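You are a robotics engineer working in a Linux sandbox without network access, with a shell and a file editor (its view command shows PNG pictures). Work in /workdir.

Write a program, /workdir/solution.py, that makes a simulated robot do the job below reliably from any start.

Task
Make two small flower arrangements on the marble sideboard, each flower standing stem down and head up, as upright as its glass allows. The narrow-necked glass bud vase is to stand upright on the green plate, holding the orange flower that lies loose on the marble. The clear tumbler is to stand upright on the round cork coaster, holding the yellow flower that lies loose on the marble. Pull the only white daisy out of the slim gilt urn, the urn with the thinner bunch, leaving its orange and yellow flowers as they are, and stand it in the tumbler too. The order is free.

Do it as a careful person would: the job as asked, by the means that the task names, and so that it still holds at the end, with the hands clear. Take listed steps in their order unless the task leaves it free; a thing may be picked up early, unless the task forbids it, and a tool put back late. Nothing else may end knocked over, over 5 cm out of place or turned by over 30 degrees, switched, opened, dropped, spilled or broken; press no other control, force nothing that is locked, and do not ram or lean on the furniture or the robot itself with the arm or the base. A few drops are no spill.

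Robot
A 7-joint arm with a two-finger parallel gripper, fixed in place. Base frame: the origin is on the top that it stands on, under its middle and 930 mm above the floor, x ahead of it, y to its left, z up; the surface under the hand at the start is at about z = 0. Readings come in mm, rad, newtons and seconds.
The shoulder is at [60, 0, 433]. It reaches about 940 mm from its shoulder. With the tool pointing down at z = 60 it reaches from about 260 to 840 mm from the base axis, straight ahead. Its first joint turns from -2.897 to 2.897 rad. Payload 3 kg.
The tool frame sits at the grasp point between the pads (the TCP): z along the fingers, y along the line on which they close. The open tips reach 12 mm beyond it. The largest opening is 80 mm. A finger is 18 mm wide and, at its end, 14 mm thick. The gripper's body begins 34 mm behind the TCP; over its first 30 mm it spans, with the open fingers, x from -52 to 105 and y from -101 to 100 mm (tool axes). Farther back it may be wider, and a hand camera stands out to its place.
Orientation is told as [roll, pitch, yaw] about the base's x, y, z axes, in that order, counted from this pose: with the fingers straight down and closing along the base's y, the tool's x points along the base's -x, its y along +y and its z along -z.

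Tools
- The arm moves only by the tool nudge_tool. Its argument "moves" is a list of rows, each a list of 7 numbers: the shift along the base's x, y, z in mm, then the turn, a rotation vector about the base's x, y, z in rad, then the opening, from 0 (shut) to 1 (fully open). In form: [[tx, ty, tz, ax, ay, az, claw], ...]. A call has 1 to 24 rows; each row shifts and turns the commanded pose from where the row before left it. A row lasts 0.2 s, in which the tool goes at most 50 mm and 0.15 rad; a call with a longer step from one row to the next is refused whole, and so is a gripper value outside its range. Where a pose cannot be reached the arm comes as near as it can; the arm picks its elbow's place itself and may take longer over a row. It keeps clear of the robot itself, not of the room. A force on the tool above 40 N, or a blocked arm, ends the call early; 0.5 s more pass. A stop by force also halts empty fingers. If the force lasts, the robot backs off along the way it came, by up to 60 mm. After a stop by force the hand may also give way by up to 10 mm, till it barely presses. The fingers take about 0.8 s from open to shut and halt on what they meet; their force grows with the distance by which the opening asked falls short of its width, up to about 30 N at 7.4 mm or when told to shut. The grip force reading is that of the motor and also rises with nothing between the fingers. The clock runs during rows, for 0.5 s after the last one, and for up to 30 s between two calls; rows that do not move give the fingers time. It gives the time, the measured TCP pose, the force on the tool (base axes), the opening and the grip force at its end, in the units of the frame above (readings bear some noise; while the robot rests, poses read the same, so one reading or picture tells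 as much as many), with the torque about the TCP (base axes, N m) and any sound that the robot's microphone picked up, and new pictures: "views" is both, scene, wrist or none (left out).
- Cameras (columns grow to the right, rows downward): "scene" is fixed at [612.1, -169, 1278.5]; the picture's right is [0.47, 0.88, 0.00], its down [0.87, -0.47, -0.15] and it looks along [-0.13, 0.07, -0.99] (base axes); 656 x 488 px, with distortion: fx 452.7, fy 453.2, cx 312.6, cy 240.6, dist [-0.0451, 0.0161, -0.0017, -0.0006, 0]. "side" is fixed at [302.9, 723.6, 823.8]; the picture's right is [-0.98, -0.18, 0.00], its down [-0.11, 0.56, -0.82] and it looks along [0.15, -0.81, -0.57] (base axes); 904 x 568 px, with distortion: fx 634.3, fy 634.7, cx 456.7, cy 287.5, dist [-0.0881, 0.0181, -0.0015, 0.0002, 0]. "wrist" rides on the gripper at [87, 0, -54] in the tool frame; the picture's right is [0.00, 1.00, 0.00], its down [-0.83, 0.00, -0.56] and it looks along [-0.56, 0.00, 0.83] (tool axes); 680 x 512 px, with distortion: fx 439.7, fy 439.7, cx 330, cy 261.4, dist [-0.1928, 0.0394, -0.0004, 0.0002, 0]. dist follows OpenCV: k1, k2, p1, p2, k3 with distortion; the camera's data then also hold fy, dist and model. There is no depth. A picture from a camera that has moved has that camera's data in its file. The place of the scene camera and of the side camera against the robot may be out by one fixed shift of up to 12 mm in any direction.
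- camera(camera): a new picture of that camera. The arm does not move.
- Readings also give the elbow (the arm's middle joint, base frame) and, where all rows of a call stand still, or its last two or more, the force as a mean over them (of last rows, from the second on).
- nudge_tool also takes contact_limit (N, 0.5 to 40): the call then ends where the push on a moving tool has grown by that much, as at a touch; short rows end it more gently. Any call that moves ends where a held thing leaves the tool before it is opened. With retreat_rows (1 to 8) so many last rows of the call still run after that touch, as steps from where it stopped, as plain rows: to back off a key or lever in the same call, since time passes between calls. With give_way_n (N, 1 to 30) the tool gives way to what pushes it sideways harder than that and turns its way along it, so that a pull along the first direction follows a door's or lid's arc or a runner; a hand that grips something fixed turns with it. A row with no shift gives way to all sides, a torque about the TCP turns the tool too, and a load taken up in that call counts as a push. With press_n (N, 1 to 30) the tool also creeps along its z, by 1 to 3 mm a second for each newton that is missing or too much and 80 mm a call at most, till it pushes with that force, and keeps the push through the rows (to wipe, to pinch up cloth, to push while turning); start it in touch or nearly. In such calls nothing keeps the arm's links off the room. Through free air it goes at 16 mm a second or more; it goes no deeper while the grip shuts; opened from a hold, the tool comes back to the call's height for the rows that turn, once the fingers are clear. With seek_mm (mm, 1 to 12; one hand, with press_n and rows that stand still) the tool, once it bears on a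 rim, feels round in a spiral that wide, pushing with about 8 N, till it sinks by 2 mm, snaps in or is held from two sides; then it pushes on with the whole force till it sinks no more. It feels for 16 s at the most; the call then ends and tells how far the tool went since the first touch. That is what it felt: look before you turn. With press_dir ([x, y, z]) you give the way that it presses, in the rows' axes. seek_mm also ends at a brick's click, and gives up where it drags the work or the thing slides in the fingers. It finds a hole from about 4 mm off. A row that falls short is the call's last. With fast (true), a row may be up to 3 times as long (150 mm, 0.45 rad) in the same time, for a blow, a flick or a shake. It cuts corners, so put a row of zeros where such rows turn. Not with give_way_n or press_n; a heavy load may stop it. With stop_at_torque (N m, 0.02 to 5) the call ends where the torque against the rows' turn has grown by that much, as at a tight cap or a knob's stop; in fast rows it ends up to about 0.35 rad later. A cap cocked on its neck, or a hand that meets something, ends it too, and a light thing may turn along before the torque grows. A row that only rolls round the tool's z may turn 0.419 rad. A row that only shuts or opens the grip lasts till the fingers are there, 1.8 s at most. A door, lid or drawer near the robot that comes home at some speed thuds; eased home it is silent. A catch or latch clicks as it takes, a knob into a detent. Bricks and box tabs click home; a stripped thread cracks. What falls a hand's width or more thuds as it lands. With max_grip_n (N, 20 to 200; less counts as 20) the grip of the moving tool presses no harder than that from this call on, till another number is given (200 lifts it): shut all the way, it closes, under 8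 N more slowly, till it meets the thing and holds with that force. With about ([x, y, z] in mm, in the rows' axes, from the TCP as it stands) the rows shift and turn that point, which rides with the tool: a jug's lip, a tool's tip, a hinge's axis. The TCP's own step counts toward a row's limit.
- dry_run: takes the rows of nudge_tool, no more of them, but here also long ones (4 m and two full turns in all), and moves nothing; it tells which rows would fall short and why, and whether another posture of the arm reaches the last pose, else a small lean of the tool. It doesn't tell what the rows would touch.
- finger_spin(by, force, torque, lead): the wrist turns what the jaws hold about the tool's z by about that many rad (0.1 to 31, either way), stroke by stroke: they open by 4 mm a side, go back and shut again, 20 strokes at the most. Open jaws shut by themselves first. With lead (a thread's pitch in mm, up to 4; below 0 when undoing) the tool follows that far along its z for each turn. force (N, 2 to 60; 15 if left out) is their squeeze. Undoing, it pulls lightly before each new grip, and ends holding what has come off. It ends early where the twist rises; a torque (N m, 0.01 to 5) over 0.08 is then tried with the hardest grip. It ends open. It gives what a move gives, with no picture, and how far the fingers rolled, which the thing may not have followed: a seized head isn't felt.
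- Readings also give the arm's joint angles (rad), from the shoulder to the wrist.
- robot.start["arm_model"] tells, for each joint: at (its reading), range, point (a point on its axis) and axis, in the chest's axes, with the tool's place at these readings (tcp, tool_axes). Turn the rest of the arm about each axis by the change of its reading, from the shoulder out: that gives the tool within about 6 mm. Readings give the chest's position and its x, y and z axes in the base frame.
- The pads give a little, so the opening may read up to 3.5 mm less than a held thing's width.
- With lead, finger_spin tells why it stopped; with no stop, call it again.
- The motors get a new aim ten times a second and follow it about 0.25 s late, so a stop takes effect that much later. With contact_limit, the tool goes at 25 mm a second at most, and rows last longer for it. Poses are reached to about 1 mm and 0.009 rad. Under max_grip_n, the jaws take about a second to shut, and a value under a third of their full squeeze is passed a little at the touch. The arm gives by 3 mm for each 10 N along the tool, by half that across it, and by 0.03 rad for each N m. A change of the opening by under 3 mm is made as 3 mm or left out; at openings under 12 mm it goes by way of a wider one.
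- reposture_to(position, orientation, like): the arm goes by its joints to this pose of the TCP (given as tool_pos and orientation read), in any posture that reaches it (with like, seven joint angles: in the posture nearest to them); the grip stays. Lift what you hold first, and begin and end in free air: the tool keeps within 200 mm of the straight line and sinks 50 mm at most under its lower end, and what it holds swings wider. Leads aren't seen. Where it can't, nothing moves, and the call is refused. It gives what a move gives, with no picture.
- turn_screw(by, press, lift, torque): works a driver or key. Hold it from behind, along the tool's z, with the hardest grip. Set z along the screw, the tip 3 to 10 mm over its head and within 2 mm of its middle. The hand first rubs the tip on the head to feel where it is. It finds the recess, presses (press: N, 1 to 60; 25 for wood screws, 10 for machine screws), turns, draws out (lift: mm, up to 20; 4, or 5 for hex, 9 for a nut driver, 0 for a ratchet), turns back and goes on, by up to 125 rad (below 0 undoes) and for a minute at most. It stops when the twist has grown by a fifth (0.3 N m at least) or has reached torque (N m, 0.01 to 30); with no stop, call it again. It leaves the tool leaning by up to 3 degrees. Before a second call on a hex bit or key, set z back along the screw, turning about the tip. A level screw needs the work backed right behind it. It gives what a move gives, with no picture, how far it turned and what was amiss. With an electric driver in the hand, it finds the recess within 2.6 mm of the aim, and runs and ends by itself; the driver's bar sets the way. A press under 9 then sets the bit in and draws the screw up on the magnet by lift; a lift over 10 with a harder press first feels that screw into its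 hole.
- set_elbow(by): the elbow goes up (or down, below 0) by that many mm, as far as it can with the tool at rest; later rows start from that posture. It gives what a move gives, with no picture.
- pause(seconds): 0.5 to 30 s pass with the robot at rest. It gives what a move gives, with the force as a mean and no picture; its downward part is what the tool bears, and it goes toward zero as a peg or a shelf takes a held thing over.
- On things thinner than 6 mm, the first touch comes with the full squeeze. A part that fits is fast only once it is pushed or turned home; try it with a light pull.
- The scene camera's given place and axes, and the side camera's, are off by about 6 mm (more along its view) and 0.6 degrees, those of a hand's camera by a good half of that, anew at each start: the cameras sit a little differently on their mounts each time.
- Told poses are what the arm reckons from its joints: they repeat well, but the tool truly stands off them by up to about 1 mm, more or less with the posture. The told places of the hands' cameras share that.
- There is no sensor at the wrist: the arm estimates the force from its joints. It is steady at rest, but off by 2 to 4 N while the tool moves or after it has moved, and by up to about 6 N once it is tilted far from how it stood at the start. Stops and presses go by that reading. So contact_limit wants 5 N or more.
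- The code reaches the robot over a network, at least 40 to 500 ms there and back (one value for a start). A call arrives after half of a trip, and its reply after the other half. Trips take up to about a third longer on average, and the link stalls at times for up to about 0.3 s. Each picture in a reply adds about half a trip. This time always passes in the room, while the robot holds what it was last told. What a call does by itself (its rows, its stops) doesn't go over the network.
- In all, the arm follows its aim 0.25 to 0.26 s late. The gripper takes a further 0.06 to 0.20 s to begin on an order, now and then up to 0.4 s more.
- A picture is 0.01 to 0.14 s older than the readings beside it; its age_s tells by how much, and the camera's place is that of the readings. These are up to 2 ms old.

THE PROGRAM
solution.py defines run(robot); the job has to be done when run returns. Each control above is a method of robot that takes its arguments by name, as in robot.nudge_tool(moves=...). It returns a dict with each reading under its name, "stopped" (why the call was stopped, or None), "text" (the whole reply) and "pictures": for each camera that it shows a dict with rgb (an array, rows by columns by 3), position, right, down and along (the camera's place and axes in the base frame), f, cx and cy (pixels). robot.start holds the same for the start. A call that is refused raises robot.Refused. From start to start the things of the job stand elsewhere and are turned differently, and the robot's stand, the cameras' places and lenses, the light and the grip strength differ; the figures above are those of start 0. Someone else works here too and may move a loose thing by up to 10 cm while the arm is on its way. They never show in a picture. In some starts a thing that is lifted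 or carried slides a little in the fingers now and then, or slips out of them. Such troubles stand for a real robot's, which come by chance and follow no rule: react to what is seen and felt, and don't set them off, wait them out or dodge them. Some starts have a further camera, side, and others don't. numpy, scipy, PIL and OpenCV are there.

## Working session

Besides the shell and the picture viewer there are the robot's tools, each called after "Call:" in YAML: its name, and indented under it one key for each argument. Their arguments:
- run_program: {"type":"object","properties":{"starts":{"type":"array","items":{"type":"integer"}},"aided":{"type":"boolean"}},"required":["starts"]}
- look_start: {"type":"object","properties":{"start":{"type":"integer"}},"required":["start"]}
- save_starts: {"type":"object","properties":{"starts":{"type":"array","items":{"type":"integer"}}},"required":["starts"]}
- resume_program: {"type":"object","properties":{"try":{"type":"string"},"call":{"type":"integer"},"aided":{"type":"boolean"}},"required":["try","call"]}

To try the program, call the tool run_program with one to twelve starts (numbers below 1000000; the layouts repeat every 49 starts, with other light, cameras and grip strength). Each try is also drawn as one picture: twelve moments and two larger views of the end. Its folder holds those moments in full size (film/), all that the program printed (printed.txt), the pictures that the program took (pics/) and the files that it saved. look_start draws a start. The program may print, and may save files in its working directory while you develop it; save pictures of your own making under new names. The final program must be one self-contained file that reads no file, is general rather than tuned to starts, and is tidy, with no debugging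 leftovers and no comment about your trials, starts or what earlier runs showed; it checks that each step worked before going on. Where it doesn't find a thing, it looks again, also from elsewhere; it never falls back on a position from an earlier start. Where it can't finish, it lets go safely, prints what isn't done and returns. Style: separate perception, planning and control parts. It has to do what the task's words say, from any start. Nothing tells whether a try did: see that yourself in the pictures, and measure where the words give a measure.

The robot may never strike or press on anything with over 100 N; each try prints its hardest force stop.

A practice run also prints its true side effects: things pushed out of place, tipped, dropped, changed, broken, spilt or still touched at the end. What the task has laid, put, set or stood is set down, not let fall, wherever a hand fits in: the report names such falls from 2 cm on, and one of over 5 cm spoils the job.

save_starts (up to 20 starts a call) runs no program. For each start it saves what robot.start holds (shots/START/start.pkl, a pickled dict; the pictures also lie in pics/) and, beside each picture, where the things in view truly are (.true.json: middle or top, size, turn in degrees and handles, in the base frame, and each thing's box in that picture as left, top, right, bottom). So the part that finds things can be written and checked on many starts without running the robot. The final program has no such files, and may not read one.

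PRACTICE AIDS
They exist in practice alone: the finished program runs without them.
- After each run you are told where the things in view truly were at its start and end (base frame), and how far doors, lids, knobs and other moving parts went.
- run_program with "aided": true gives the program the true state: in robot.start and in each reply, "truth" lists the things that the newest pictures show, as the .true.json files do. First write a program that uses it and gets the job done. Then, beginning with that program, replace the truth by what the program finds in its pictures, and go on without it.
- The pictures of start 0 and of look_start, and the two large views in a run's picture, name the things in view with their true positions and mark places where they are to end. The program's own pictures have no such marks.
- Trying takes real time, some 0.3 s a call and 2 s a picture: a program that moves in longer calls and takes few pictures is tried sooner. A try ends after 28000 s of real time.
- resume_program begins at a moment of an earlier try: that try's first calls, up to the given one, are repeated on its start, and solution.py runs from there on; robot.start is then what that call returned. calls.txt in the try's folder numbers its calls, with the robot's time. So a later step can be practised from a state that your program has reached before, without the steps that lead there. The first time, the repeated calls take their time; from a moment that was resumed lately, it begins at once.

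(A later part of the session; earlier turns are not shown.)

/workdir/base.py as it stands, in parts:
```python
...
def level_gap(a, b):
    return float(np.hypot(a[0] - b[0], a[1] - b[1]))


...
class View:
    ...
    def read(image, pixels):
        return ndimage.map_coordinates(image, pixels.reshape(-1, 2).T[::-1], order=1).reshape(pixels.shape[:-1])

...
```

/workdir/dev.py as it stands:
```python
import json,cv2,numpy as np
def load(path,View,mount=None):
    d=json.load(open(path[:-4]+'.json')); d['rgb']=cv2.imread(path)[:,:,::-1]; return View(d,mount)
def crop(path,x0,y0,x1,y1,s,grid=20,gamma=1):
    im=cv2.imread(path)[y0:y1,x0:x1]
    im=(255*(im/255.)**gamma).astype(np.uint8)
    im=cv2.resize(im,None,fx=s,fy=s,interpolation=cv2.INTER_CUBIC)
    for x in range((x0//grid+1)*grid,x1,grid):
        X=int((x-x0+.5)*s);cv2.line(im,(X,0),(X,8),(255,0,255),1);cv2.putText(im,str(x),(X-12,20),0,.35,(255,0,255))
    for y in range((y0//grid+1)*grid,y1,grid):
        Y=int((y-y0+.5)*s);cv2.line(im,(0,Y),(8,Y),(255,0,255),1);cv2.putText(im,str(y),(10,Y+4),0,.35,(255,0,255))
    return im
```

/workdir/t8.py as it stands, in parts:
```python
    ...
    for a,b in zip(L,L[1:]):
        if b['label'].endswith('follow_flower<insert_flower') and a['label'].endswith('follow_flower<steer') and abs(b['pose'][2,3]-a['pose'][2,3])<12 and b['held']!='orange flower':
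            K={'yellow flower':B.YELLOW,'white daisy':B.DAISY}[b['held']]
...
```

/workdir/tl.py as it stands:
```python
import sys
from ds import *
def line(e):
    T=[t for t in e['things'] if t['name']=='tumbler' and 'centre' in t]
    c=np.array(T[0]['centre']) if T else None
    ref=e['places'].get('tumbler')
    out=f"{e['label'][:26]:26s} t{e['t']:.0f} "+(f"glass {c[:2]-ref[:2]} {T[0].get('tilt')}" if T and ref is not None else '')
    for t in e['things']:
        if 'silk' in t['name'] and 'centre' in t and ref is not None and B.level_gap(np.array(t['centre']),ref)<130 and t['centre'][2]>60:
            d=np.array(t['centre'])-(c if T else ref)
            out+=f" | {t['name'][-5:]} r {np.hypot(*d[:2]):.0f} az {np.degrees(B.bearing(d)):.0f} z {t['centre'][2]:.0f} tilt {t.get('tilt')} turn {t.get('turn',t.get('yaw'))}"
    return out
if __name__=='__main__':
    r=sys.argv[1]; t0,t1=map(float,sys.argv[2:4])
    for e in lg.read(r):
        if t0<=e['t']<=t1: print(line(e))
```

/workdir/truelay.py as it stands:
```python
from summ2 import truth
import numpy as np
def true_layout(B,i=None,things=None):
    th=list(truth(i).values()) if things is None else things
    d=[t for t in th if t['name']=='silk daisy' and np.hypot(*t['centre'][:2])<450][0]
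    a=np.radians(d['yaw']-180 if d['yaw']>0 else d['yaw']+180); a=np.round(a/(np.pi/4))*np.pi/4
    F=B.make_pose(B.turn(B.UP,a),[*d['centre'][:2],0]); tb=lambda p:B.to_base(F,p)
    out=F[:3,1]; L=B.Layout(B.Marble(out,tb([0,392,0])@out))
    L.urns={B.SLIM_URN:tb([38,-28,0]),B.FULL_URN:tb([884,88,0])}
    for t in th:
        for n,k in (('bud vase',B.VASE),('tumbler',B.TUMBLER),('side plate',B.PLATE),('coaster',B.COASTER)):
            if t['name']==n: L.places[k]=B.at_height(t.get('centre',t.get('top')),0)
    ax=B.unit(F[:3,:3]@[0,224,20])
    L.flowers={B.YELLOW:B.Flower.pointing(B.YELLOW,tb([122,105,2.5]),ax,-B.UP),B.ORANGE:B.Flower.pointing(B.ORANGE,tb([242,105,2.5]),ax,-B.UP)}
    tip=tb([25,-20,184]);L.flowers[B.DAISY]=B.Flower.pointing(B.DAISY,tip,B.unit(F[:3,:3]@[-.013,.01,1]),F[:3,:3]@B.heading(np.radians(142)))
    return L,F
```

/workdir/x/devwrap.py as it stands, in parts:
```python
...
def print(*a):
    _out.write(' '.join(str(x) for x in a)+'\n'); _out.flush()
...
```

Call:
run_program:
  starts: [0,3,8,9,10,13,14,17]
  aided: true

```text
start 0: the program ran to its end; ended at 263 s after 141 calls; force stops 0; side effects: none; picture: runs/031_start0/film.png
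truly, at the start (base frame, mm): spare silk marigold middle [480.0, 34.0, 13.0], turned 180.0 degrees; bud vase top [465.0, -167.0, 12.0], turned -162.0 degrees; bud vase middle [465.0, -167.0, 75.0], turned -162.0 degrees; side plate top [643.0, 84.0, 6.0], turned -171.0 degrees; tumbler middle [896.0, -172.0, 46.0], turned -65.0 degrees; coaster top [660.0, -156.0, 6.0], turned -75.0 degrees; silk daisy middle [238.0, -185.0, 319.0], turned -180.0 degrees; tumbler top [896.0, -172.0, 12.0], turned -65.0 degrees; spare silk marigold middle [360.0, 34.0, 13.0], turned 180.0 degrees; silk marigold middle [277.0, -307.0, 288.0], turned 180.0 degrees; silk marigold middle [331.0, -282.0, 285.0], turned 180.0 degrees; silk marigold middle [353.0, -243.0, 282.0], turned -180.0 degrees; silk marigold middle [218.0, -284.0, 283.0], turned -180.0 degrees; silk marigold middle [343.0, -176.0, 288.0], turned 180.0 degrees; silk marigold middle [192.0, -252.0, 281.0], turned 180.0 degrees; silk marigold middle [320.0, -301.0, 250.0], turned 180.0 degrees
truly, at the end (base frame, mm): spare silk marigold middle [480.0, 34.0, 13.0], turned 180.0 degrees; bud vase top [465.0, -167.0, 12.0], turned -162.0 degrees; bud vase middle [465.0, -167.0, 75.0], turned -162.0 degrees; side plate top [643.0, 84.0, 6.0], turned -171.0 degrees; tumbler middle [660.0, -155.0, 52.0], turned -86.0 degrees; coaster top [661.0, -155.0, 6.0], turned -75.0 degrees; silk daisy middle [666.0, -139.0, 156.0], turned -80.0 degrees; tumbler top [660.0, -155.0, 18.0], turned -86.0 degrees; spare silk marigold middle [421.0, -20.0, 13.0], turned -180.0 degrees; silk marigold middle [1008.0, -59.0, 275.0], turned -180.0 degrees; silk marigold middle [1019.0, -38.0, 251.0], turned -180.0 degrees; silk daisy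 middle [1012.0, -95.0, 253.0], turned -180.0 degrees; silk marigold middle [1044.0, -21.0, 282.0], turned 180.0 degrees; silk marigold middle [1038.0, -59.0, 307.0], turned -180.0 degrees; silk marigold middle [1022.0, -137.0, 292.0], turned 180.0 degrees; silk daisy middle [1057.0, 2.0, 251.0], turned 180.0 degrees
truly, parts that move: silver drawer slides from 0 (shut) to 400 (open) mm: 0 at the start, 0 to 0 on the way, 0 at the end; drawer key turns from 0 (shut) to 90 (open) degrees: -0 at the start, -0 to -0 on the way, -0 at the end; silver drawer ring turns from 0 (shut) to 120 (open) degrees: 0 at the start, 0 to 0 on the way, 0 at the end

start 3: the program ran to its end; ended at 255 s after 145 calls; force stops 0; side effects: none; picture: runs/031_start3/film.png
truly, at the start (base frame, mm): spare silk marigold middle [380.0, -16.0, 13.0], turned 180.0 degrees; bud vase middle [331.0, -206.0, 75.0], turned 82.0 degrees; side plate top [704.0, 35.0, 6.0], turned -15.0 degrees; tumbler middle [846.0, -238.0, 46.0], turned 128.0 degrees; coaster top [474.0, -234.0, 6.0], turned -150.0 degrees; silk daisy middle [138.0, -235.0, 319.0], turned -180.0 degrees; tumbler top [846.0, -238.0, 12.0], turned 128.0 degrees; spare silk marigold middle [260.0, -16.0, 13.0], turned 180.0 degrees; silk marigold middle [243.0, -226.0, 288.0], turned 180.0 degrees; silk marigold middle [223.0, -192.0, 289.0], turned -180.0 degrees; silk marigold middle [253.0, -293.0, 282.0], turned -180.0 degrees; silk marigold middle [250.0, -216.0, 251.0], turned 180.0 degrees; silk marigold middle [253.0, -261.0, 251.0], turned -180.0 degrees; silk marigold middle [150.0, -178.0, 278.0], turned 180.0 degrees; silk marigold middle [231.0, -332.0, 285.0], turned 180.0 degrees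; silk marigold middle [176.0, -180.0, 251.0], turned 180.0 degrees
truly, at the end (base frame, mm): spare silk marigold middle [380.0, -16.0, 13.0], turned 180.0 degrees; bud vase top [331.0, -206.0, 12.0], turned 82.0 degrees; bud vase middle [331.0, -206.0, 75.0], turned 82.0 degrees; side plate top [704.0, 35.0, 6.0], turned -15.0 degrees; tumbler middle [476.0, -237.0, 52.0], turned 40.0 degrees; coaster top [474.0, -234.0, 6.0], turned -150.0 degrees; silk daisy middle [486.0, -231.0, 155.0], turned -111.0 degrees; tumbler top [476.0, -237.0, 18.0], turned 40.0 degrees; spare silk marigold middle [606.0, -97.0, 13.0], turned -142.0 degrees; silk marigold middle [908.0, -109.0, 275.0], turned -180.0 degrees; silk daisy middle [912.0, -145.0, 253.0], turned -180.0 degrees; silk marigold middle [922.0, -187.0, 292.0], turned 180.0 degrees; silk marigold middle [919.0, -88.0, 251.0], turned -180.0 degrees; silk marigold middle [938.0, -109.0, 307.0], turned -180.0 degrees; silk marigold middle [915.0, -216.0, 254.0], turned 180.0 degrees; silk marigold middle [944.0, -71.0, 282.0], turned 180.0 degrees
truly, parts that move: silver drawer slides from 0 (shut) to 400 (open) mm: 0 at the start, 0 to 0 on the way, 0 at the end; drawer key turns from 0 (shut) to 90 (open) degrees: -0 at the start, -0 to -0 on the way, -0 at the end; silver drawer ring turns from 0 (shut) to 120 (open) degrees: 0 at the start, 0 to 0 on the way, 0 at the end

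start 8: the program ran to its end; ended at 291 s after 129 calls; force stops 0; side effects: none; picture: runs/031_start8/film.png
truly, at the start (base frame, mm): spare silk marigold middle [430.0, -16.0, 13.0], turned 180.0 degrees; bud vase top [472.0, -219.0, 12.0], turned -27.0 degrees; bud vase middle [472.0, -219.0, 75.0], turned -27.0 degrees; side plate top [792.0, 7.0, 6.0], turned 19.0 degrees; tumbler middle [891.0, -203.0, 46.0], turned -79.0 degrees; coaster top [697.0, -196.0, 6.0], turned 103.0 degrees; silk daisy middle [188.0, -235.0, 319.0], turned -180.0 degrees; spare silk marigold middle [310.0, -16.0, 13.0], turned 180.0 degrees; silk marigold middle [293.0, -226.0, 288.0], turned 180.0 degrees; silk marigold middle [303.0, -293.0, 282.0], turned -180.0 degrees; silk marigold middle [281.0, -332.0, 285.0], turned 180.0 degrees; silk marigold middle [273.0, -192.0, 289.0], turned -180.0 degrees; silk marigold middle [227.0, -357.0, 288.0], turned 180.0 degrees; silk marigold middle [303.0, -261.0, 251.0], turned -180.0 degrees; silk marigold middle [299.0, -319.0, 254.0], turned -180.0 degrees; silk marigold middle [168.0, -334.0, 283.0], turned -180.0 degrees
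truly, at the end (base frame, mm): spare silk marigold middle [430.0, -16.0, 13.0], turned 180.0 degrees; bud vase top [472.0, -219.0, 12.0], turned -27.0 degrees; bud vase middle [472.0, -219.0, 75.0], turned -27.0 degrees; side plate top [792.0, 7.0, 6.0], turned 19.0 degrees; tumbler middle [698.0, -191.0, 52.0], turned -108.0 degrees; coaster top [698.0, -194.0, 6.0], turned 103.0 degrees; silk daisy middle [697.0, -178.0, 155.0], turned -52.0 degrees; tumbler top [698.0, -191.0, 18.0], turned -108.0 degrees; spare silk marigold middle [310.0, -16.0, 13.0], turned 180.0 degrees; silk marigold middle [958.0, -109.0, 275.0], turned -180.0 degrees; silk marigold middle [969.0, -88.0, 251.0], turned -180.0 degrees; silk marigold middle [994.0, -71.0, 282.0], turned 180.0 degrees; silk marigold middle [988.0, -109.0, 307.0], turned -180.0 degrees; silk daisy middle [962.0, -145.0, 253.0], turned -180.0 degrees; silk marigold middle [972.0, -187.0, 292.0], turned 180.0 degrees; silk daisy middle [1007.0, -48.0, 251.0], turned 180.0 degrees
truly, parts that move: silver drawer slides from 0 (shut) to 400 (open) mm: 0 at the start, 0 to 0 on the way, 0 at the end; drawer key turns from 0 (shut) to 90 (open) degrees: -0 at the start, -0 to -0 on the way, -0 at the end

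start 9: the program ran to its end; ended at 262 s after 124 calls; force stops 0; side effects: none; picture: runs/031_start9/film.png
truly, at the start (base frame, mm): spare silk marigold middle [328.0, -351.0, 13.0], turned 135.0 degrees; bud vase top [149.0, -462.0, 12.0], turned 144.0 degrees; bud vase middle [149.0, -462.0, 75.0], turned 144.0 degrees; side plate top [523.0, -445.0, 6.0], turned -76.0 degrees; tumbler middle [598.0, -676.0, 46.0], turned 84.0 degrees; coaster top [361.0, -597.0, 6.0], turned -134.0 degrees; silk daisy middle [3.0, -335.0, 319.0], turned 135.0 degrees; tumbler top [598.0, -676.0, 12.0], turned 84.0 degrees; spare silk marigold middle [243.0, -266.0, 13.0], turned 135.0 degrees; silk marigold middle [92.0, -364.0, 289.0], turned 135.0 degrees; silk marigold middle [51.0, -303.0, 278.0], turned 135.0 degrees; silk marigold middle [83.0, -402.0, 288.0], turned 135.0 degrees; silk marigold middle [69.0, -322.0, 251.0], turned 135.0 degrees
truly, at the end (base frame, mm): spare silk marigold middle [328.0, -351.0, 13.0], turned 135.0 degrees; bud vase top [149.0, -462.0, 12.0], turned 144.0 degrees; bud vase middle [149.0, -462.0, 75.0], turned 144.0 degrees; side plate top [523.0, -445.0, 6.0], turned -76.0 degrees; tumbler middle [358.0, -602.0, 52.0], turned 55.0 degrees; coaster top [361.0, -597.0, 6.0], turned -134.0 degrees; silk daisy middle [468.0, -582.0, 6.0], turned 85.0 degrees; tumbler top [358.0, -602.0, 18.0], turned 55.0 degrees; spare silk marigold middle [243.0, -266.0, 13.0], turned 135.0 degrees; side plate middle [523.0, -445.0, 10.0], turned -76.0 degrees; coaster middle [361.0, -597.0, 3.0], turned -134.0 degrees; silk marigold middle [636.0, -790.0, 275.0], turned 135.0 degrees; silk marigold middle [659.0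, -783.0, 251.0], turned 135.0 degrees; silk daisy middle [614.0, -818.0, 253.0], turned 135.0 degrees; silk marigold middle [95.0, -401.0, 251.0], turned 135.0 degrees; silk marigold middle [83.0, -402.0, 288.0], turned 135.0 degrees
truly, parts that move: crystal drop turns from -50 (shut) to 50 (open) degrees: 0 at the start, 0 to 0 on the way, 0 at the end; silver drawer slides from 0 (shut) to 400 (open) mm: 0 at the start, 0 to 0 on the way, 0 at the end; drawer key turns from 0 (shut) to 90 (open) degrees: -0 at the start, -0 to -0 on the way, -0 at the end

start 10: the program ran to its end; ended at 129 s after 74 calls; force stops 0; side effects: none; picture: runs/031_start10/film.png
truly, at the start (base frame, mm): spare silk marigold middle [328.0, -280.0, 13.0], turned 135.0 degrees; bud vase top [307.0, -413.0, 12.0], turned 149.0 degrees; bud vase middle [307.0, -413.0, 75.0], turned 149.0 degrees; side plate top [549.0, -464.0, 6.0], turned 130.0 degrees; tumbler middle [467.0, -732.0, 46.0], turned -34.0 degrees; coaster top [382.0, -584.0, 6.0], turned 0.0 degrees; silk daisy middle [3.0, -264.0, 319.0], turned 135.0 degrees; tumbler top [467.0, -732.0, 12.0], turned -34.0 degrees; spare silk marigold middle [243.0, -195.0, 13.0], turned 135.0 degrees; silk marigold middle [92.0, -293.0, 289.0], turned 135.0 degrees; silk marigold middle [83.0, -332.0, 288.0], turned 135.0 degrees; silk marigold middle [51.0, -232.0, 278.0], turned 135.0 degrees; silk marigold middle [69.0, -252.0, 251.0], turned 135.0 degrees; silk marigold middle [95.0, -330.0, 251.0], turned 135.0 degrees; silk marigold middle [43.0, -386.0, 282.0], turned 135.0 degrees; silk marigold middle [65.0, -363.0, 251.0], turned 135.0 degrees
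truly, at the end (base frame, mm): spare silk marigold middle [328.0, -280.0, 13.0], turned 135.0 degrees; bud vase top [307.0, -413.0, 12.0], turned 149.0 degrees; bud vase middle [307.0, -413.0, 75.0], turned 149.0 degrees; side plate top [549.0, -464.0, 6.0], turned 130.0 degrees; tumbler middle [382.0, -586.0, 52.0], turned -60.0 degrees; coaster top [382.0, -584.0, 6.0], turned 0.0 degrees; silk daisy middle [3.0, -264.0, 319.0], turned 135.0 degrees; tumbler top [382.0, -586.0, 18.0], turned -60.0 degrees; spare silk marigold middle [243.0, -195.0, 13.0], turned 135.0 degrees; silk marigold middle [83.0, -332.0, 288.0], turned 135.0 degrees; silk marigold middle [92.0, -293.0, 289.0], turned 135.0 degrees; silk marigold middle [43.0, -386.0, 282.0], turned 135.0 degrees; silk marigold middle [-26.0, -232.0, 287.0], turned 135.0 degrees; silk marigold middle [-78.0, -279.0, 281.0], turned 135.0 degrees; silk marigold middle [-1.0, -398.0, 285.0], turned 135.0 degrees; silk marigold middle [-82.0, -319.0, 283.0], turned 135.0 degrees
truly, parts that move: silver drawer slides from 0 (shut) to 400 (open) mm: 0 at the start, 0 to 0 on the way, 0 at the end

start 13: the program ran to its end; ended at 270 s after 156 calls; force stops 0; side effects: none; picture: runs/031_start13/film.png
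truly, at the start (base frame, mm): spare silk marigold middle [380.0, -16.0, 13.0], turned 180.0 degrees; bud vase top [359.0, -216.0, 12.0], turned -118.0 degrees; bud vase middle [359.0, -216.0, 75.0], turned -118.0 degrees; side plate top [620.0, 27.0, 6.0], turned -59.0 degrees; tumbler middle [810.0, -225.0, 46.0], turned -34.0 degrees; coaster top [597.0, -232.0, 6.0], turned 70.0 degrees; silk daisy middle [138.0, -235.0, 319.0], turned -180.0 degrees; tumbler top [810.0, -225.0, 12.0], turned -34.0 degrees; spare silk marigold middle [260.0, -16.0, 13.0], turned 180.0 degrees; silk marigold middle [231.0, -332.0, 285.0], turned 180.0 degrees; silk marigold middle [253.0, -293.0, 282.0], turned -180.0 degrees; silk marigold middle [243.0, -226.0, 288.0], turned 180.0 degrees; silk marigold middle [177.0, -357.0, 288.0], turned 180.0 degrees; silk marigold middle [223.0, -192.0, 289.0], turned -180.0 degrees; silk marigold middle [118.0, -334.0, 283.0], turned -180.0 degrees; silk marigold middle [92.0, -302.0, 281.0], turned 180.0 degrees
truly, at the end (base frame, mm): spare silk marigold middle [380.0, -16.0, 13.0], turned 180.0 degrees; bud vase top [359.0, -216.0, 12.0], turned -118.0 degrees; bud vase middle [359.0, -216.0, 75.0], turned -118.0 degrees; side plate top [620.0, 27.0, 6.0], turned -59.0 degrees; tumbler middle [598.0, -227.0, 52.0], turned -41.0 degrees; coaster top [598.0, -231.0, 6.0], turned 69.0 degrees; silk daisy middle [675.0, -254.0, 106.0], turned 31.0 degrees; tumbler top [597.0, -227.0, 18.0], turned -41.0 degrees; spare silk marigold middle [561.0, -235.0, 132.0], turned 25.0 degrees; silk marigold middle [908.0, -109.0, 275.0], turned -180.0 degrees; silk marigold middle [919.0, -88.0, 251.0], turned -180.0 degrees; silk daisy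 middle [912.0, -145.0, 253.0], turned -180.0 degrees; silk marigold middle [944.0, -71.0, 282.0], turned 180.0 degrees; silk marigold middle [938.0, -109.0, 307.0], turned -180.0 degrees; silk marigold middle [922.0, -187.0, 292.0], turned 180.0 degrees; silk daisy middle [957.0, -48.0, 251.0], turned 180.0 degrees
truly, parts that move: silver drawer slides from 0 (shut) to 400 (open) mm: 0 at the start, 0 to 0 on the way, 0 at the end; drawer key turns from 0 (shut) to 90 (open) degrees: -0 at the start, -0 to -0 on the way, -0 at the end; silver drawer ring turns from 0 (shut) to 120 (open) degrees: 0 at the start, 0 to 0 on the way, 0 at the end

start 14: the program ran to its end; ended at 231 s after 125 calls; force stops 0; side effects: urn right flower is still touched; picture: runs/031_start14/film.png
truly, at the start (base frame, mm): spare silk marigold middle [328.0, -351.0, 13.0], turned 135.0 degrees; bud vase top [192.0, -482.0, 12.0], turned 177.0 degrees; bud vase middle [192.0, -482.0, 75.0], turned 177.0 degrees; side plate top [506.0, -438.0, 6.0], turned -109.0 degrees; tumbler middle [559.0, -689.0, 46.0], turned -12.0 degrees; coaster top [378.0, -641.0, 6.0], turned -154.0 degrees; silk daisy middle [3.0, -335.0, 319.0], turned 135.0 degrees; spare silk marigold middle [243.0, -266.0, 13.0], turned 135.0 degrees; silk marigold middle [83.0, -402.0, 288.0], turned 135.0 degrees; silk marigold middle [92.0, -364.0, 289.0], turned 135.0 degrees; silk marigold middle [43.0, -456.0, 282.0], turned 135.0 degrees; silk marigold middle [51.0, -303.0, 278.0], turned 135.0 degrees; silk marigold middle [-1.0, -469.0, 285.0], turned 135.0 degrees; silk marigold middle [95.0, -401.0, 251.0], turned 135.0 degrees; silk marigold middle [65.0, -434.0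, 251.0], turned 135.0 degrees; silk marigold middle [69.0, -322.0, 251.0], turned 135.0 degrees
truly, at the end (base frame, mm): spare silk marigold middle [328.0, -351.0, 13.0], turned 135.0 degrees; bud vase top [192.0, -482.0, 12.0], turned 177.0 degrees; bud vase middle [192.0, -482.0, 75.0], turned 177.0 degrees; side plate top [506.0, -438.0, 6.0], turned -109.0 degrees; tumbler middle [643.0, -723.0, 46.0], turned -15.0 degrees; coaster top [378.0, -641.0, 6.0], turned -154.0 degrees; silk daisy middle [531.0, -589.0, 253.0], turned -84.0 degrees; tumbler top [643.0, -723.0, 12.0], turned -15.0 degrees; spare silk marigold middle [243.0, -266.0, 13.0], turned 135.0 degrees; silk marigold middle [659.0, -783.0, 251.0], turned 135.0 degrees; silk marigold middle [636.0, -790.0, 275.0], turned 135.0 degrees; silk daisy middle [614.0, -818.0, 253.0], turned 135.0 degrees; silk marigold middle [689.0, -788.0, 282.0], turned 135.0 degrees; silk daisy middle [714.0, -781.0, 251.0], turned 135.0 degrees; silk marigold middle [657.0, -810.0, 307.0], turned 135.0 degrees; silk marigold middle [591.0, -855.0, 292.0], turned 135.0 degrees

start 17: the program ran to its end; ended at 309 s after 144 calls; force stops 0; side effects: none; picture: runs/031_start17/film.png
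truly, at the start (base frame, mm): spare silk marigold middle [480.0, -16.0, 13.0], turned 180.0 degrees; bud vase top [589.0, -81.0, 12.0], turned -150.0 degrees; bud vase middle [589.0, -81.0, 75.0], turned -150.0 degrees; side plate top [789.0, 45.0, 6.0], turned -88.0 degrees; tumbler middle [874.0, -227.0, 46.0], turned -41.0 degrees; coaster top [720.0, -199.0, 6.0], turned 163.0 degrees; silk daisy middle [238.0, -235.0, 319.0], turned -180.0 degrees; tumbler top [874.0, -227.0, 12.0], turned -41.0 degrees; spare silk marigold middle [360.0, -16.0, 13.0], turned 180.0 degrees; silk marigold middle [323.0, -192.0, 289.0], turned -180.0 degrees; silk marigold middle [343.0, -226.0, 288.0], turned 180.0 degrees; silk marigold middle [250.0, -178.0, 278.0], turned 180.0 degrees; silk marigold middle [276.0, -180.0, 251.0], turned 180.0 degrees; silk marigold middle [350.0, -216.0, 251.0], turned 180.0 degrees; silk marigold middle [223.0, -184.0, 252.0], turned 179.0 degrees; silk marigold middle [353.0, -293.0, 282.0], turned -180.0 degrees
truly, at the end (base frame, mm): spare silk marigold middle [480.0, -16.0, 13.0], turned 180.0 degrees; bud vase top [589.0, -81.0, 12.0], turned -150.0 degrees; bud vase middle [589.0, -81.0, 75.0], turned -150.0 degrees; side plate top [789.0, 45.0, 6.0], turned -88.0 degrees; tumbler middle [719.0, -196.0, 52.0], turned -122.0 degrees; coaster top [720.0, -198.0, 6.0], turned 163.0 degrees; silk daisy middle [673.0, -121.0, 107.0], turned 161.0 degrees; tumbler top [719.0, -196.0, 18.0], turned -122.0 degrees; spare silk marigold middle [693.0, -221.0, 132.0], turned 66.0 degrees; silk marigold middle [1008.0, -109.0, 275.0], turned -180.0 degrees; silk marigold middle [1019.0, -88.0, 251.0], turned -180.0 degrees; silk marigold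 middle [1044.0, -71.0, 282.0], turned 180.0 degrees; silk daisy middle [1012.0, -145.0, 253.0], turned -180.0 degrees; silk marigold middle [1038.0, -109.0, 307.0], turned -180.0 degrees; silk daisy middle [1057.0, -48.0, 251.0], turned 180.0 degrees; silk marigold middle [1022.0, -187.0, 292.0], turned 180.0 degrees
truly, parts that move: crystal drop turns from -50 (shut) to 50 (open) degrees: 0 at the start, 0 to 0 on the way, 0 at the end; crystal drop turns from -50 (shut) to 50 (open) degrees: -0 at the start, -0 to -0 on the way, -0 at the end; crystal drop turns from -50 (shut) to 50 (open) degrees: -0 at the start, -0 to -0 on the way, -0 at the end; crystal drop turns from -50 (shut) to 50 (open) degrees: 0 at the start, 0 to 0 on the way, 0 at the end; silver drawer slides from 0 (shut) to 400 (open) mm: 0 at the start, 0 to 0 on the way, 0 at the end; drawer key turns from 0 (shut) to 90 (open) degrees: -0 at the start, -0 to -0 on the way, -0 at the end; silver drawer ring turns from 0 (shut) to 120 (open) degrees: 0 at the start, 0 to 0 on the way, 0 at the end; candle drawer ring turns from 0 (shut) to 120 (open) degrees: 0 at the start, 0 to 0 on the way, 0 at the end
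```

```bash
cd /workdir; cat > steps.sh <<'EOF'
#!/bin/sh
for r in "$@"; do echo "== ${r#runs/}"; grep -E "^[a-zA-Z]" $r/dev.txt | sed -e 's/ cpu.*//' -e 's/ flower//; s/white //; s/Setback/SB/; s/ t \([0-9]\)/ \1/' | cut -c1-70 | tr '\n' ';'; echo; done
EOF
chmod +x steps.sh; ./steps.sh runs/031_*; for s in 13 17; do python tl.py runs/031_start$s 110 335 | sed 's/ turn [-0-9.A-Za-z]*//g' | grep -E "seat_flow|steer|_set|<locate" | cut -c1-150 | sed 's/follow_flower<//; s/  */ /g' | tail -11; done
```

```text
== 031_start0
search  1;pick_glass tumbler 15;SB: the tumbler has moved.;pick_glass tumbler 44;place_glass tumbler 66;inspect tumbler 79;pick_flower daisy 90;insert_flower daisy 124;inspect tumbler 167;pick_flower yellow 179;insert_flower yellow 207;SB: no way was found to the tumbler.;insert_flower yellow 217;SB: no way was found to the tumbler.;insert_flower yellow 222;SB: no way was found to the tumbler.;lay_flower_down yellow 227;inspect tumbler 248;END 262.4;
== 031_start10
search  1;pick_glass tumbler 17;place_glass tumbler 50;inspect tumbler 63;pick_flower daisy 74;SB: the daisy has moved.;pick_flower daisy 109;SB: the daisy has moved.;END 128.7;
== 031_start13
search  1;pick_glass tumbler 13;SB: the tumbler has moved.;pick_glass tumbler 30;place_glass tumbler 48;inspect tumbler 60;pick_flower daisy 72;insert_flower daisy 107;inspect tumbler 148;pick_flower yellow 161;insert_flower yellow 188;inspect tumbler 255;END 269.6;
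== 031_start14
search  1;pick_glass tumbler 13;SB: the tumbler has moved.;pick_glass tumbler 34;SB: no way was found to take the tumbler.;pick_glass tumbler 46;SB: no way was found to take the tumbler.;pick_glass tumbler 56;SB: no way was found to take the tumbler.;pick_glass tumbler 67;SB: no way was found to take the tumbler.;inspect tumbler 77;pick_flower daisy 89;insert_flower daisy 126;SB: no way was found to the tumbler.;insert_flower daisy 135;SB: the daisy has slipped.;insert_flower daisy 145;SB: the daisy has slipped.;lay_flower_down daisy 146;inspect tumbler 168;pick_flower daisy 183;insert_flower daisy 211;SB: no way was found to the tumbler.;insert_flower daisy 220;SB: no way was found to the tumbler.;END 230.8;
== 031_start17
search  1;pick_glass tumbler 20;place_glass tumbler 60;inspect tumbler 76;pick_flower daisy 87;insert_flower daisy 125;inspect tumbler 177;pick_flower yellow 192;insert_flower yellow 222;inspect tumbler 289;END 308.9;
== 031_start3
search  1;pick_glass tumbler 15;place_glass tumbler 50;inspect tumbler 64;pick_flower daisy 74;insert_flower daisy 107;inspect tumbler 151;pick_flower yellow 161;insert_flower yellow 188;SB: no way was found to the tumbler.;insert_flower yellow 212;SB: no way was found to the tumbler.;insert_flower yellow 218;SB: no way was found to the tumbler.;lay_flower_down yellow 223;inspect tumbler 242;END 255.2;
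== 031_start8
search  1;pick_glass tumbler 15;place_glass tumbler 55;inspect tumbler 70;pick_flower daisy 82;insert_flower daisy 121;inspect tumbler 176;pick_flower daisy 189;insert_flower daisy 226;inspect tumbler 277;END 291.1;
== 031_start9
search  1;pick_glass tumbler 18;place_glass tumbler 58;inspect tumbler 72;pick_flower daisy 83;insert_flower daisy 129;inspect tumbler 186;SB: not seen in the tumbler: daisy.;search  216;inspect tumbler 231;pick_flower daisy 247;SB: no way was found to take the daisy.;END 261.7;
33 look<locate t201 glass [-1.6 0.2] 0 | daisy r 15 az 48 z 155 tilt 10
34 look<locate t212 glass [-1.6 0.2] 0 | daisy r 15 az 48 z 155 tilt 10
37 steer t229 glass [-1.8 -0. ] 0 | daisy r 15 az 48 z 155 tilt 10 | igold r 26 az -167 z 145 tilt 9
38 steer t232 glass [-1.8 -0. ] 0 | daisy r 15 az 48 z 155 tilt 10 | igold r 29 az -162 z 136 tilt 2
39 steer t234 glass [-1.8 -0. ] 0 | daisy r 15 az 48 z 155 tilt 10 | igold r 29 az -166 z 135 tilt 2
40 seat_flow t239 glass [-1.8 -0. ] 0 | daisy r 14 az 45 z 155 tilt 10 | igold r 32 az -166 z 131 tilt 2
41 _set<let_go t242 glass [-0.8 -0. ] 0 | daisy r 83 az -19 z 106 tilt 43 | igold r 34 az -166 z 133 tilt 3
42 _set<let_go t245 glass [-1.8 -0. ] 0 | daisy r 83 az -19 z 106 tilt 43 | igold r 37 az -167 z 132 tilt 5
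43 _set<let_go t248 glass [-0.8 -0. ] 0 | daisy r 82 az -19 z 106 tilt 43 | igold r 38 az -168 z 132 tilt 5
44 look<locate t261 glass [-0.8 -0. ] 0 | daisy r 82 az -19 z 106 tilt 43 | igold r 38 az -168 z 132 tilt 5
45 look<locate t268 glass [-1.3 0.1] 0 | daisy r 82 az -19 z 106 tilt 43 | igold r 38 az -168 z 132 tilt 5
24 look<locate t184 glass [0.5 2.3] 0 | daisy r 14 az 73 z 155 tilt 10
25 look<locate t192 glass [ 0.7 -0.6] 0 | daisy r 14 az 73 z 155 tilt 10
30 look<locate t231 glass [ 0.7 -0.5] 0 | daisy r 14 az 73 z 155 tilt 10
33 steer t260 glass [ 0.6 -0.7] 0 | daisy r 14 az 73 z 155 tilt 10 | igold r 28 az -136 z 147 tilt 9
34 steer t264 glass [ 0.6 -0.7] 0 | daisy r 14 az 73 z 155 tilt 10 | igold r 31 az -135 z 137 tilt 2
35 seat_flow t270 glass [ 0.6 -0.7] 0 | daisy r 49 az 110 z 138 tilt 19 | igold r 34 az -135 z 131 tilt 2
36 _set<let_go t274 glass [ 0.6 -0.7] 0 | daisy r 49 az 111 z 137 tilt 19 | igold r 35 az -135 z 132 tilt 3
37 _set<let_go t278 glass [ 0.6 -0.7] 0 | daisy r 47 az 119 z 136 tilt 19 | igold r 36 az -134 z 132 tilt 5
38 _set<let_go t281 glass [ 1.6 -0.7] 0 | daisy r 47 az 122 z 135 tilt 19 | igold r 37 az -135 z 132 tilt 5
39 look<locate t298 glass [ 1.6 -0.7] 0 | daisy r 88 az 122 z 107 tilt 48 | igold r 36 az -136 z 132 tilt 5
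40 look<locate t307 glass [ 1.3 -0.2] 0 | daisy r 88 az 122 z 107 tilt 48 | igold r 36 az -136 z 132 tilt 5
```

```bash
cd /workdir && cat > t16.py <<'EOF'
from ds import *
import glob,os
for r in sorted(glob.glob('runs/0[12]*_start*')):
    if not os.path.exists(r+'/log.pkl'): continue
    try: L=lg.read(r)
    except Exception as ex: continue
    last={}
    g=None
    for e in L:
        for t in e['things']:
            if t['name']=='tumbler' and 'centre' in t: g=np.array(t['centre'])
            if t['name']=='bud vase' and 'centre' in t: last['v']=np.array(t['centre'])
        for t in e['things']:
            if g is not None and 'silk' in t['name'] and 'centre' in t and B.level_gap(np.array(t['centre']),g)<110 and 60<t['centre'][2]<200 and not e.get('held'):
                if 'v' in last and B.level_gap(np.array(t['centre']),last['v'])<20: last['o']=t.get('tilt'); continue
                last[t['name'][-5:]]=(t.get('tilt'),t['centre'][2],round(e['t']))
            elif 'spare' in t['name'] and 'centre' in t and 'v' in last and B.level_gap(np.array(t['centre']),last['v'])<20 and t['centre'][2]>100: last['o']=t.get('tilt')
    n=len(open(r+'/calls.txt').readlines())
    if 'daisy' in last or 'igold' in last: print(r[5:],'calls',n,'end',round(L[-1]['t']),'D',last.get('daisy'),'Y',last.get('igold'),'O',last.get('o'))
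EOF
python t16.py
```

```text
Traceback (most recent call last):
  File "/workdir/t16.py", line 10, in <module>
    for t in e['things']:
             ~^^^^^^^^^^
KeyError: 'things'
```

```bash
cd /workdir && sed -i "s/for t in e\['things'\]/for t in e.get('things',[])/" t16.py && python t16.py
```

```text
022_start1 calls 507 end 875 D None Y (39, 108.0, 875) O 2
022_start2 calls 511 end 1107 D (9, 155.0, 424) Y (43, 111.0, 349) O 1
023_start1 calls 282 end 513 D None Y (40, 108.0, 513) O None
023_start2 calls 286 end 611 D None Y (39, 108.0, 611) O None
023_start3 calls 290 end 542 D None Y (39, 108.0, 542) O None
024_start1 calls 244 end 412 D (10, 156.0, 412) Y (4, 132.0, 412) O 4
024_start2 calls 267 end 559 D (40, 107.0, 559) Y (42, 110.0, 559) O 2
024_start3 calls 558 end 1091 D (39, 104.0, 654) Y (7, 132.0, 1091) O 2
024_start4 calls 315 end 604 D None Y (6, 132.0, 604) O 2
024_start5 calls 309 end 692 D (40, 105.0, 692) Y (45, 114.0, 692) O 2
024_start6 calls 224 end 417 D (10, 156.0, 417) Y (45, 114.0, 417) O 4
025_start1 calls 316 end 525 D None Y (39, 107.0, 340) O None
025_start6 calls 597 end 1094 D None Y (46, 114.0, 975) O None
027_start0 calls 332 end 646 D (11, 156.0, 408) Y (3, 132.0, 646) O 2
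027_start3 calls 496 end 994 D (41, 106.0, 642) Y (40, 107.0, 994) O 2
027_start4 calls 505 end 978 D (37, 108.0, 364) Y (3, 132.0, 978) O 3
027_start7 calls 316 end 580 D None Y (4, 132.0, 580) O 2
027_start8 calls 213 end 468 D (10, 156.0, 468) Y (3, 132.0, 468) O 5
027_start9 calls 203 end 436 D (12, 156.0, 436) Y (3, 132.0, 436) O 2
```

```bash
cd /workdir && printf 'def run(robot):\n    robot.pause(seconds=1)\n' > solution.py; cat src/32_room.py
```

```text
# =============================================================================
# Planning: clearance
# =============================================================================

# Balls that cover the arm: link, centre in the link's frame, radius.
ARM_BALLS = np.array([
    (0, 0, -65, 0, 66), (1, 0, 0, 65, 66), (1, 0, -60, 30, 66), (1, 0, -130, 0, 64), (1, 0, -190, 0, 62),
    (2, 0, 0, -80, 62), (2, 35, 25, -40, 62), (2, 82, 55, 0, 64),
    (3, 0, 0, 55, 64), (3, -40, 45, 25, 62), (3, -82, 100, 0, 62),
    (4, 0, 0, -235, 62), (4, 0, 30, -190, 56), (4, 0, 65, -145, 44), (4, 0, 85, -100, 38), (4, 0, 88, -55, 40),
    (4, 0, 80, 0, 58), (4, 0, 35, 0, 54),
    (5, 0, 0, 5, 54), (5, 45, 12, 0, 54), (5, 88, 38, 0, 52), (5, 88, -15, 0, 50)], float)
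ARM_LINKS = ARM_BALLS[:, 0].astype(int)
TRUNK_BALLS, LIMB_BALLS, WRIST_BALLS = slice(0, 5), slice(0, 16), slice(13, None)

# Balls that cover the gripper's body and its camera, in the tool frame.
PALM_BALLS = np.array(
    [(0, y, -52, 21) for y in np.linspace(-84, 84, 7)] + [(0, y, -84, 28) for y in np.linspace(-78, 78, 5)]
    + [(-36, 0, -60, 27), (92, 0, -65, 22), (56, 0, -82, 13), (0, 0, -135, 48), (0, -62, -128, 32), (0, 75, -112, 22)])
FULL_OPENING = 80.0
PAD_MIDDLE = 3.0    # the middle of the pads lies this far beyond the TCP
NO_LOAD = np.zeros((0, 4))

# The robot's own stand, foot and camera pole.
STAND_MIDDLE, STAND_HALF = np.array([-22.0, 42.0, 0.0]), np.array([175.0, 175.0, 102.0])
POLE_AT, POLE_RADIUS = np.array([-150.0, 170.0]), 30.0
FOOT_BALLS = np.array([(25, 0, 150, 115), (60, 0, 240, 70), (60, 0, 310, 68), (60, 0, 380, 66)], float)
CEILING = 1120.0


class Hand:
    """The gripper at some opening, with what it holds, as balls in the tool frame."""

    def __init__(self, opening=FULL_OPENING, load=NO_LOAD, near_top=False):
        half = opening / 2
        fingers = [(0, side * (half + 7), 3, 11.5) for side in (1, -1)]
        fingers += [(0, side * (half + 15), -18, 15) for side in (1, -1)]
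        self.balls = np.vstack([PALM_BALLS, fingers, load])
        self.top_slack = np.zeros(len(self.balls))
        self.top_slack[len(PALM_BALLS):] = 25.0 if near_top else 0.0


class Room:
    """What the arm must keep off: rings about upright axes, rods, the marble and the wall."""

    def __init__(self, rings=(), rods=(), wall=None):
        self.rings = np.array(rings, np.float32).reshape(-1, 7)   # x, y, inner, outer, low, high, rounding
        self.rods = np.array(rods, np.float32).reshape(-1, 7)     # one end, other end, radius
        self.wall = wall                                          # normal into the room, offset

    def distance(self, points):
        """From points to the nearest thing that stands on the marble or behind it."""
        points = np.asarray(points, np.float32)
        x, y, z = (points[..., k, None] for k in range(3))
        nearest = CEILING - points[..., 2]
        if self.wall is not None:
            nearest = np.minimum(nearest, points @ self.wall[0] - self.wall[1])
        if len(self.rings):
            cx, cy, inner, outer, low, high, rounding = self.rings.T
            out = np.sqrt((x - cx) ** 2 + (y - cy) ** 2)
            side = np.maximum(np.where(inner > 0, inner, -outer) - out, out - outer)
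            over = np.maximum(low - z, z - high)
            gap = np.sqrt(np.maximum(side, 0) ** 2 + np.maximum(over, 0) ** 2) + np.minimum(np.maximum(side, over), 0)
            nearest = np.minimum(nearest, (gap - rounding).min(axis=-1))
        if len(self.rods):
            ax, ay, az, bx, by, bz, radius = self.rods.T
            x, y, z, bx, by, bz = x - ax, y - ay, z - az, bx - ax, by - ay, bz - az
            part = np.clip((x * bx + y * by + z * bz) / (bx * bx + by * by + bz * bz + 1e-6), 0, 1)
            gap = np.sqrt((x - part * bx) ** 2 + (y - part * by) ** 2 + (z - part * bz) ** 2)
            nearest = np.minimum(nearest, (gap - radius).min(axis=-1))
        return nearest


def stand_distance(points):
    beyond = np.abs(points - STAND_MIDDLE) - STAND_HALF
    box = np.linalg.norm(np.maximum(beyond, 0), axis=-1) + np.minimum(beyond.max(-1), 0)
    return np.minimum(box, np.linalg.norm(points[..., :2] - POLE_AT, axis=-1) - POLE_RADIUS)


def ball_gap(centres, radii, other_centres, other_radii):
    """The least gap between two sets of balls, for each of n postures."""
    squared = ((centres ** 2).sum(-1)[:, :, None] + (other_centres ** 2).sum(-1)[:, None, :]
               - 2 * centres @ other_centres.transpose(0, 2, 1))
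    return (np.sqrt(np.maximum(squared, 0)) - radii[:, None] - other_radii).min(axis=(1, 2))


def hand_clearance(centres, room, hand):
    free = np.minimum(np.minimum(room.distance(centres), stand_distance(centres)), centres[..., 2] + hand.top_slack)
    return (free - hand.balls[:, 3]).min(axis=-1)


def ball_centres(joints, hand):
    """Where the balls of the arm and those of the hand are, for each posture."""
    axes, origins = link_frames(joints)
    arm = origins[:, ARM_LINKS] + np.einsum('nkij,kj->nki', axes[:, ARM_LINKS], ARM_BALLS[:, 1:4])
    return arm, origins[:, 6:7] + hand.balls[:, :3] @ axes[:, 6].transpose(0, 2, 1)


def clearance(joints, room, hand):
    """The free space in mm round the arm and round the hand, for each posture."""
    arm, tool = ball_centres(joints, hand)
    radii, foot = ARM_BALLS[:, 4], FOOT_BALLS[None, :, :3]
    arm_free = (np.minimum(np.minimum(room.distance(arm), stand_distance(arm)), arm[..., 2]) - radii).min(axis=1)
    arm_free = np.minimum.reduce([
        arm_free, ball_gap(arm[:, WRIST_BALLS], radii[WRIST_BALLS], arm[:, TRUNK_BALLS], radii[TRUNK_BALLS]),
        ball_gap(arm[:, WRIST_BALLS], radii[WRIST_BALLS], foot, FOOT_BALLS[:, 3])])
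    hand_free = np.minimum.reduce([
        hand_clearance(tool, room, hand), ball_gap(tool, hand.balls[:, 3], foot, FOOT_BALLS[:, 3]),
        ball_gap(tool, hand.balls[:, 3], arm[:, LIMB_BALLS], radii[LIMB_BALLS] - 12)])
    return arm_free, hand_free


def robot_outline(joints, opening):
    """Convex bodies that cover what a camera may see of the robot."""
    fingers = [(0, side * (opening / 2 + out), z, radius) for side in (1, -1)
               for out, z, radius in ((6, 5, 12), (7, -5, 13), (14, -16, 15), (22, -27, 16))]
    hand = Hand(opening)
    hand.balls = np.vstack([PALM_BALLS, fingers])
    arm, tool = ball_centres(joints, hand)
    balls = np.vstack([np.column_stack([arm[0], ARM_BALLS[:, 4] + 8]), np.column_stack([tool[0], hand.balls[:, 3]]), FOOT_BALLS])
    stand = STAND_MIDDLE + (STAND_HALF + 8) * [(x, y, z) for x in np.linspace(-1, 1, 5) for y in np.linspace(-1, 1, 5) for z in (0, 1)]
    return [ball_points(ball[:3], ball[3]) for ball in balls] + [stand]


def urn_outlines(layout):
    return [np.vstack([ball_points(centre, rounding) for z in (low, high) for centre in circle_points(place + UP * z, outer, 16)])
            for urn, place in layout.urns.items() for _, outer, low, high, rounding in urn.rings]


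def room_of(layout, without=()):
    """The obstacles of a layout, but for the named things."""
    rings, rods = [], []
    for thing, place in [*layout.urns.items(), *layout.places.items()]:
        if thing not in without:
            rings += [(place[0], place[1], inner, outer, low + place[2], high + place[2], rounding)
                      for inner, outer, low, high, rounding in thing.rings]
    for kind, flower in layout.flowers.items():
        if kind not in without:
            stands = layout.holder_of(flower) in SUPPORT
            low, knee, leaves, head = flower.at([TUMBLER.height * stands, kind.knee, kind.length - LEAF_DEPTH + 8, kind.length])
            rods += [(*low, *knee, STEM_RADIUS), (*knee, *head, STEM_RADIUS), (*leaves, *head, 14.0),
                     (*head, *head, HEAD_RADIUS + (3 if stands else -5))]
    marble = layout.marble
    sconce = (marble.along * (layout.urns[SLIM_URN] @ marble.along + SCONCE_AT[0])
              + marble.outward * (marble.back + SCONCE_AT[1]))
    return Room(rings + [(*sconce[:2], *SCONCE_RING)], rods, (marble.outward, marble.back + MIRROR_FRAME))


def blind_room(marble):
    """What is kept clear of till the urns are found: all but a narrow space high round the robot."""
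    sconce = -420 * marble.along - 375 * marble.outward
    rings = [(0, 0, 260, 1500, 0, 450, 20), (0, 0, 490, 1500, 0, 1500, 20), (*sconce[:2], *SCONCE_RING)]
    return Room(rings, wall=(marble.outward, min(marble.back + MIRROR_FRAME + 20, -400)))


def glass_load(layout, glass, pose):
    """Balls, in the frame of a tool pose, that cover a glass and the heads of the flowers in it."""
    foot = layout.places[glass]
    if glass is VASE:
        balls = [(foot + UP * z, r) for z, r in ((55, 36), (100, 18))]
        balls += [(p, 14) for p in circle_points(foot + UP * 13, 22, 6)]
    else:
        balls = [(p, 19) for z in (18, 72) for p in circle_points(foot + UP * z, 23, 7)]
    heads = [(layout.flowers[kind].head, HEAD_RADIUS - 8) for kind in layout.kinds_in(glass)]
    return np.array([(*to_local(pose, centre), radius) for centre, radius in heads + balls])


def flower_load(held, beyond=0.0):
    """Balls that cover a flower given in the tool frame, from some distance along its stem on."""
    stem = held.at(np.arange(beyond + 3, held.kind.hold - 10, 14.0))
    return np.vstack([np.column_stack([stem, np.full(len(stem), 3.0)]), [*held.head, HEAD_RADIUS - 8]])
```

Call:
resume_program:
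  try: "024_start2"
  call: 266

```text
start 2: the program ran to its end; ended at 568 s after 1 calls; force stops 0; side effects: spare flower leans, it doesn't stand upright; picture: runs/032_start2/film.png
truly, at the start (base frame, mm): spare silk marigold middle [364.0, -315.0, 13.0], turned 135.0 degrees; bud vase top [245.0, -445.0, 12.0], turned 155.0 degrees; bud vase middle [245.0, -445.0, 75.0], turned 155.0 degrees; side plate top [588.0, -462.0, 6.0], turned 44.0 degrees; tumbler middle [509.0, -668.0, 46.0], turned -55.0 degrees; coaster top [366.0, -622.0, 6.0], turned 179.0 degrees; silk daisy middle [38.0, -299.0, 319.0], turned 135.0 degrees; tumbler top [509.0, -668.0, 12.0], turned -55.0 degrees; spare silk marigold middle [279.0, -230.0, 13.0], turned 135.0 degrees
truly, at the end (base frame, mm): spare silk marigold middle [585.0, -465.0, 133.0], turned -1.0 degrees; bud vase top [584.0, -467.0, 18.0], turned 180.0 degrees; bud vase middle [584.0, -467.0, 81.0], turned 180.0 degrees; side plate top [588.0, -462.0, 6.0], turned 44.0 degrees; tumbler middle [368.0, -624.0, 52.0], turned -51.0 degrees; coaster top [367.0, -622.0, 6.0], turned 179.0 degrees; silk daisy middle [400.0, -698.0, 107.0], turned -13.0 degrees; tumbler top [368.0, -624.0, 18.0], turned -51.0 degrees; spare silk marigold middle [328.0, -605.0, 110.0], turned 10.0 degrees; silk marigold middle [118.0, -367.0, 288.0], turned 135.0 degrees; silk marigold middle [128.0, -329.0, 289.0], turned 135.0 degrees; silk marigold middle [78.0, -421.0, 282.0], turned 135.0 degrees; silk marigold middle [35.0, -434.0, 285.0], turned 135.0 degrees; silk marigold middle [130.0, -365.0, 251.0], turned 135.0 degrees; silk marigold middle [87.0, -268.0, 278.0], turned 135.0 degrees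; silk marigold middle [101.0, -398.0, 251.0], turned 135.0 degrees
truly, parts that move: drawer key turns from 0 (shut) to 90 (open) degrees: -0 at the start, -0 to -0 on the way, -0 at the end; silver drawer slides from 0 (shut) to 400 (open) mm: 0 at the start, 0 to 0 on the way, 0 at the end; silver drawer ring turns from 0 (shut) to 120 (open) degrees: 0 at the start, 0 to 0 on the way, 0 at the end
```

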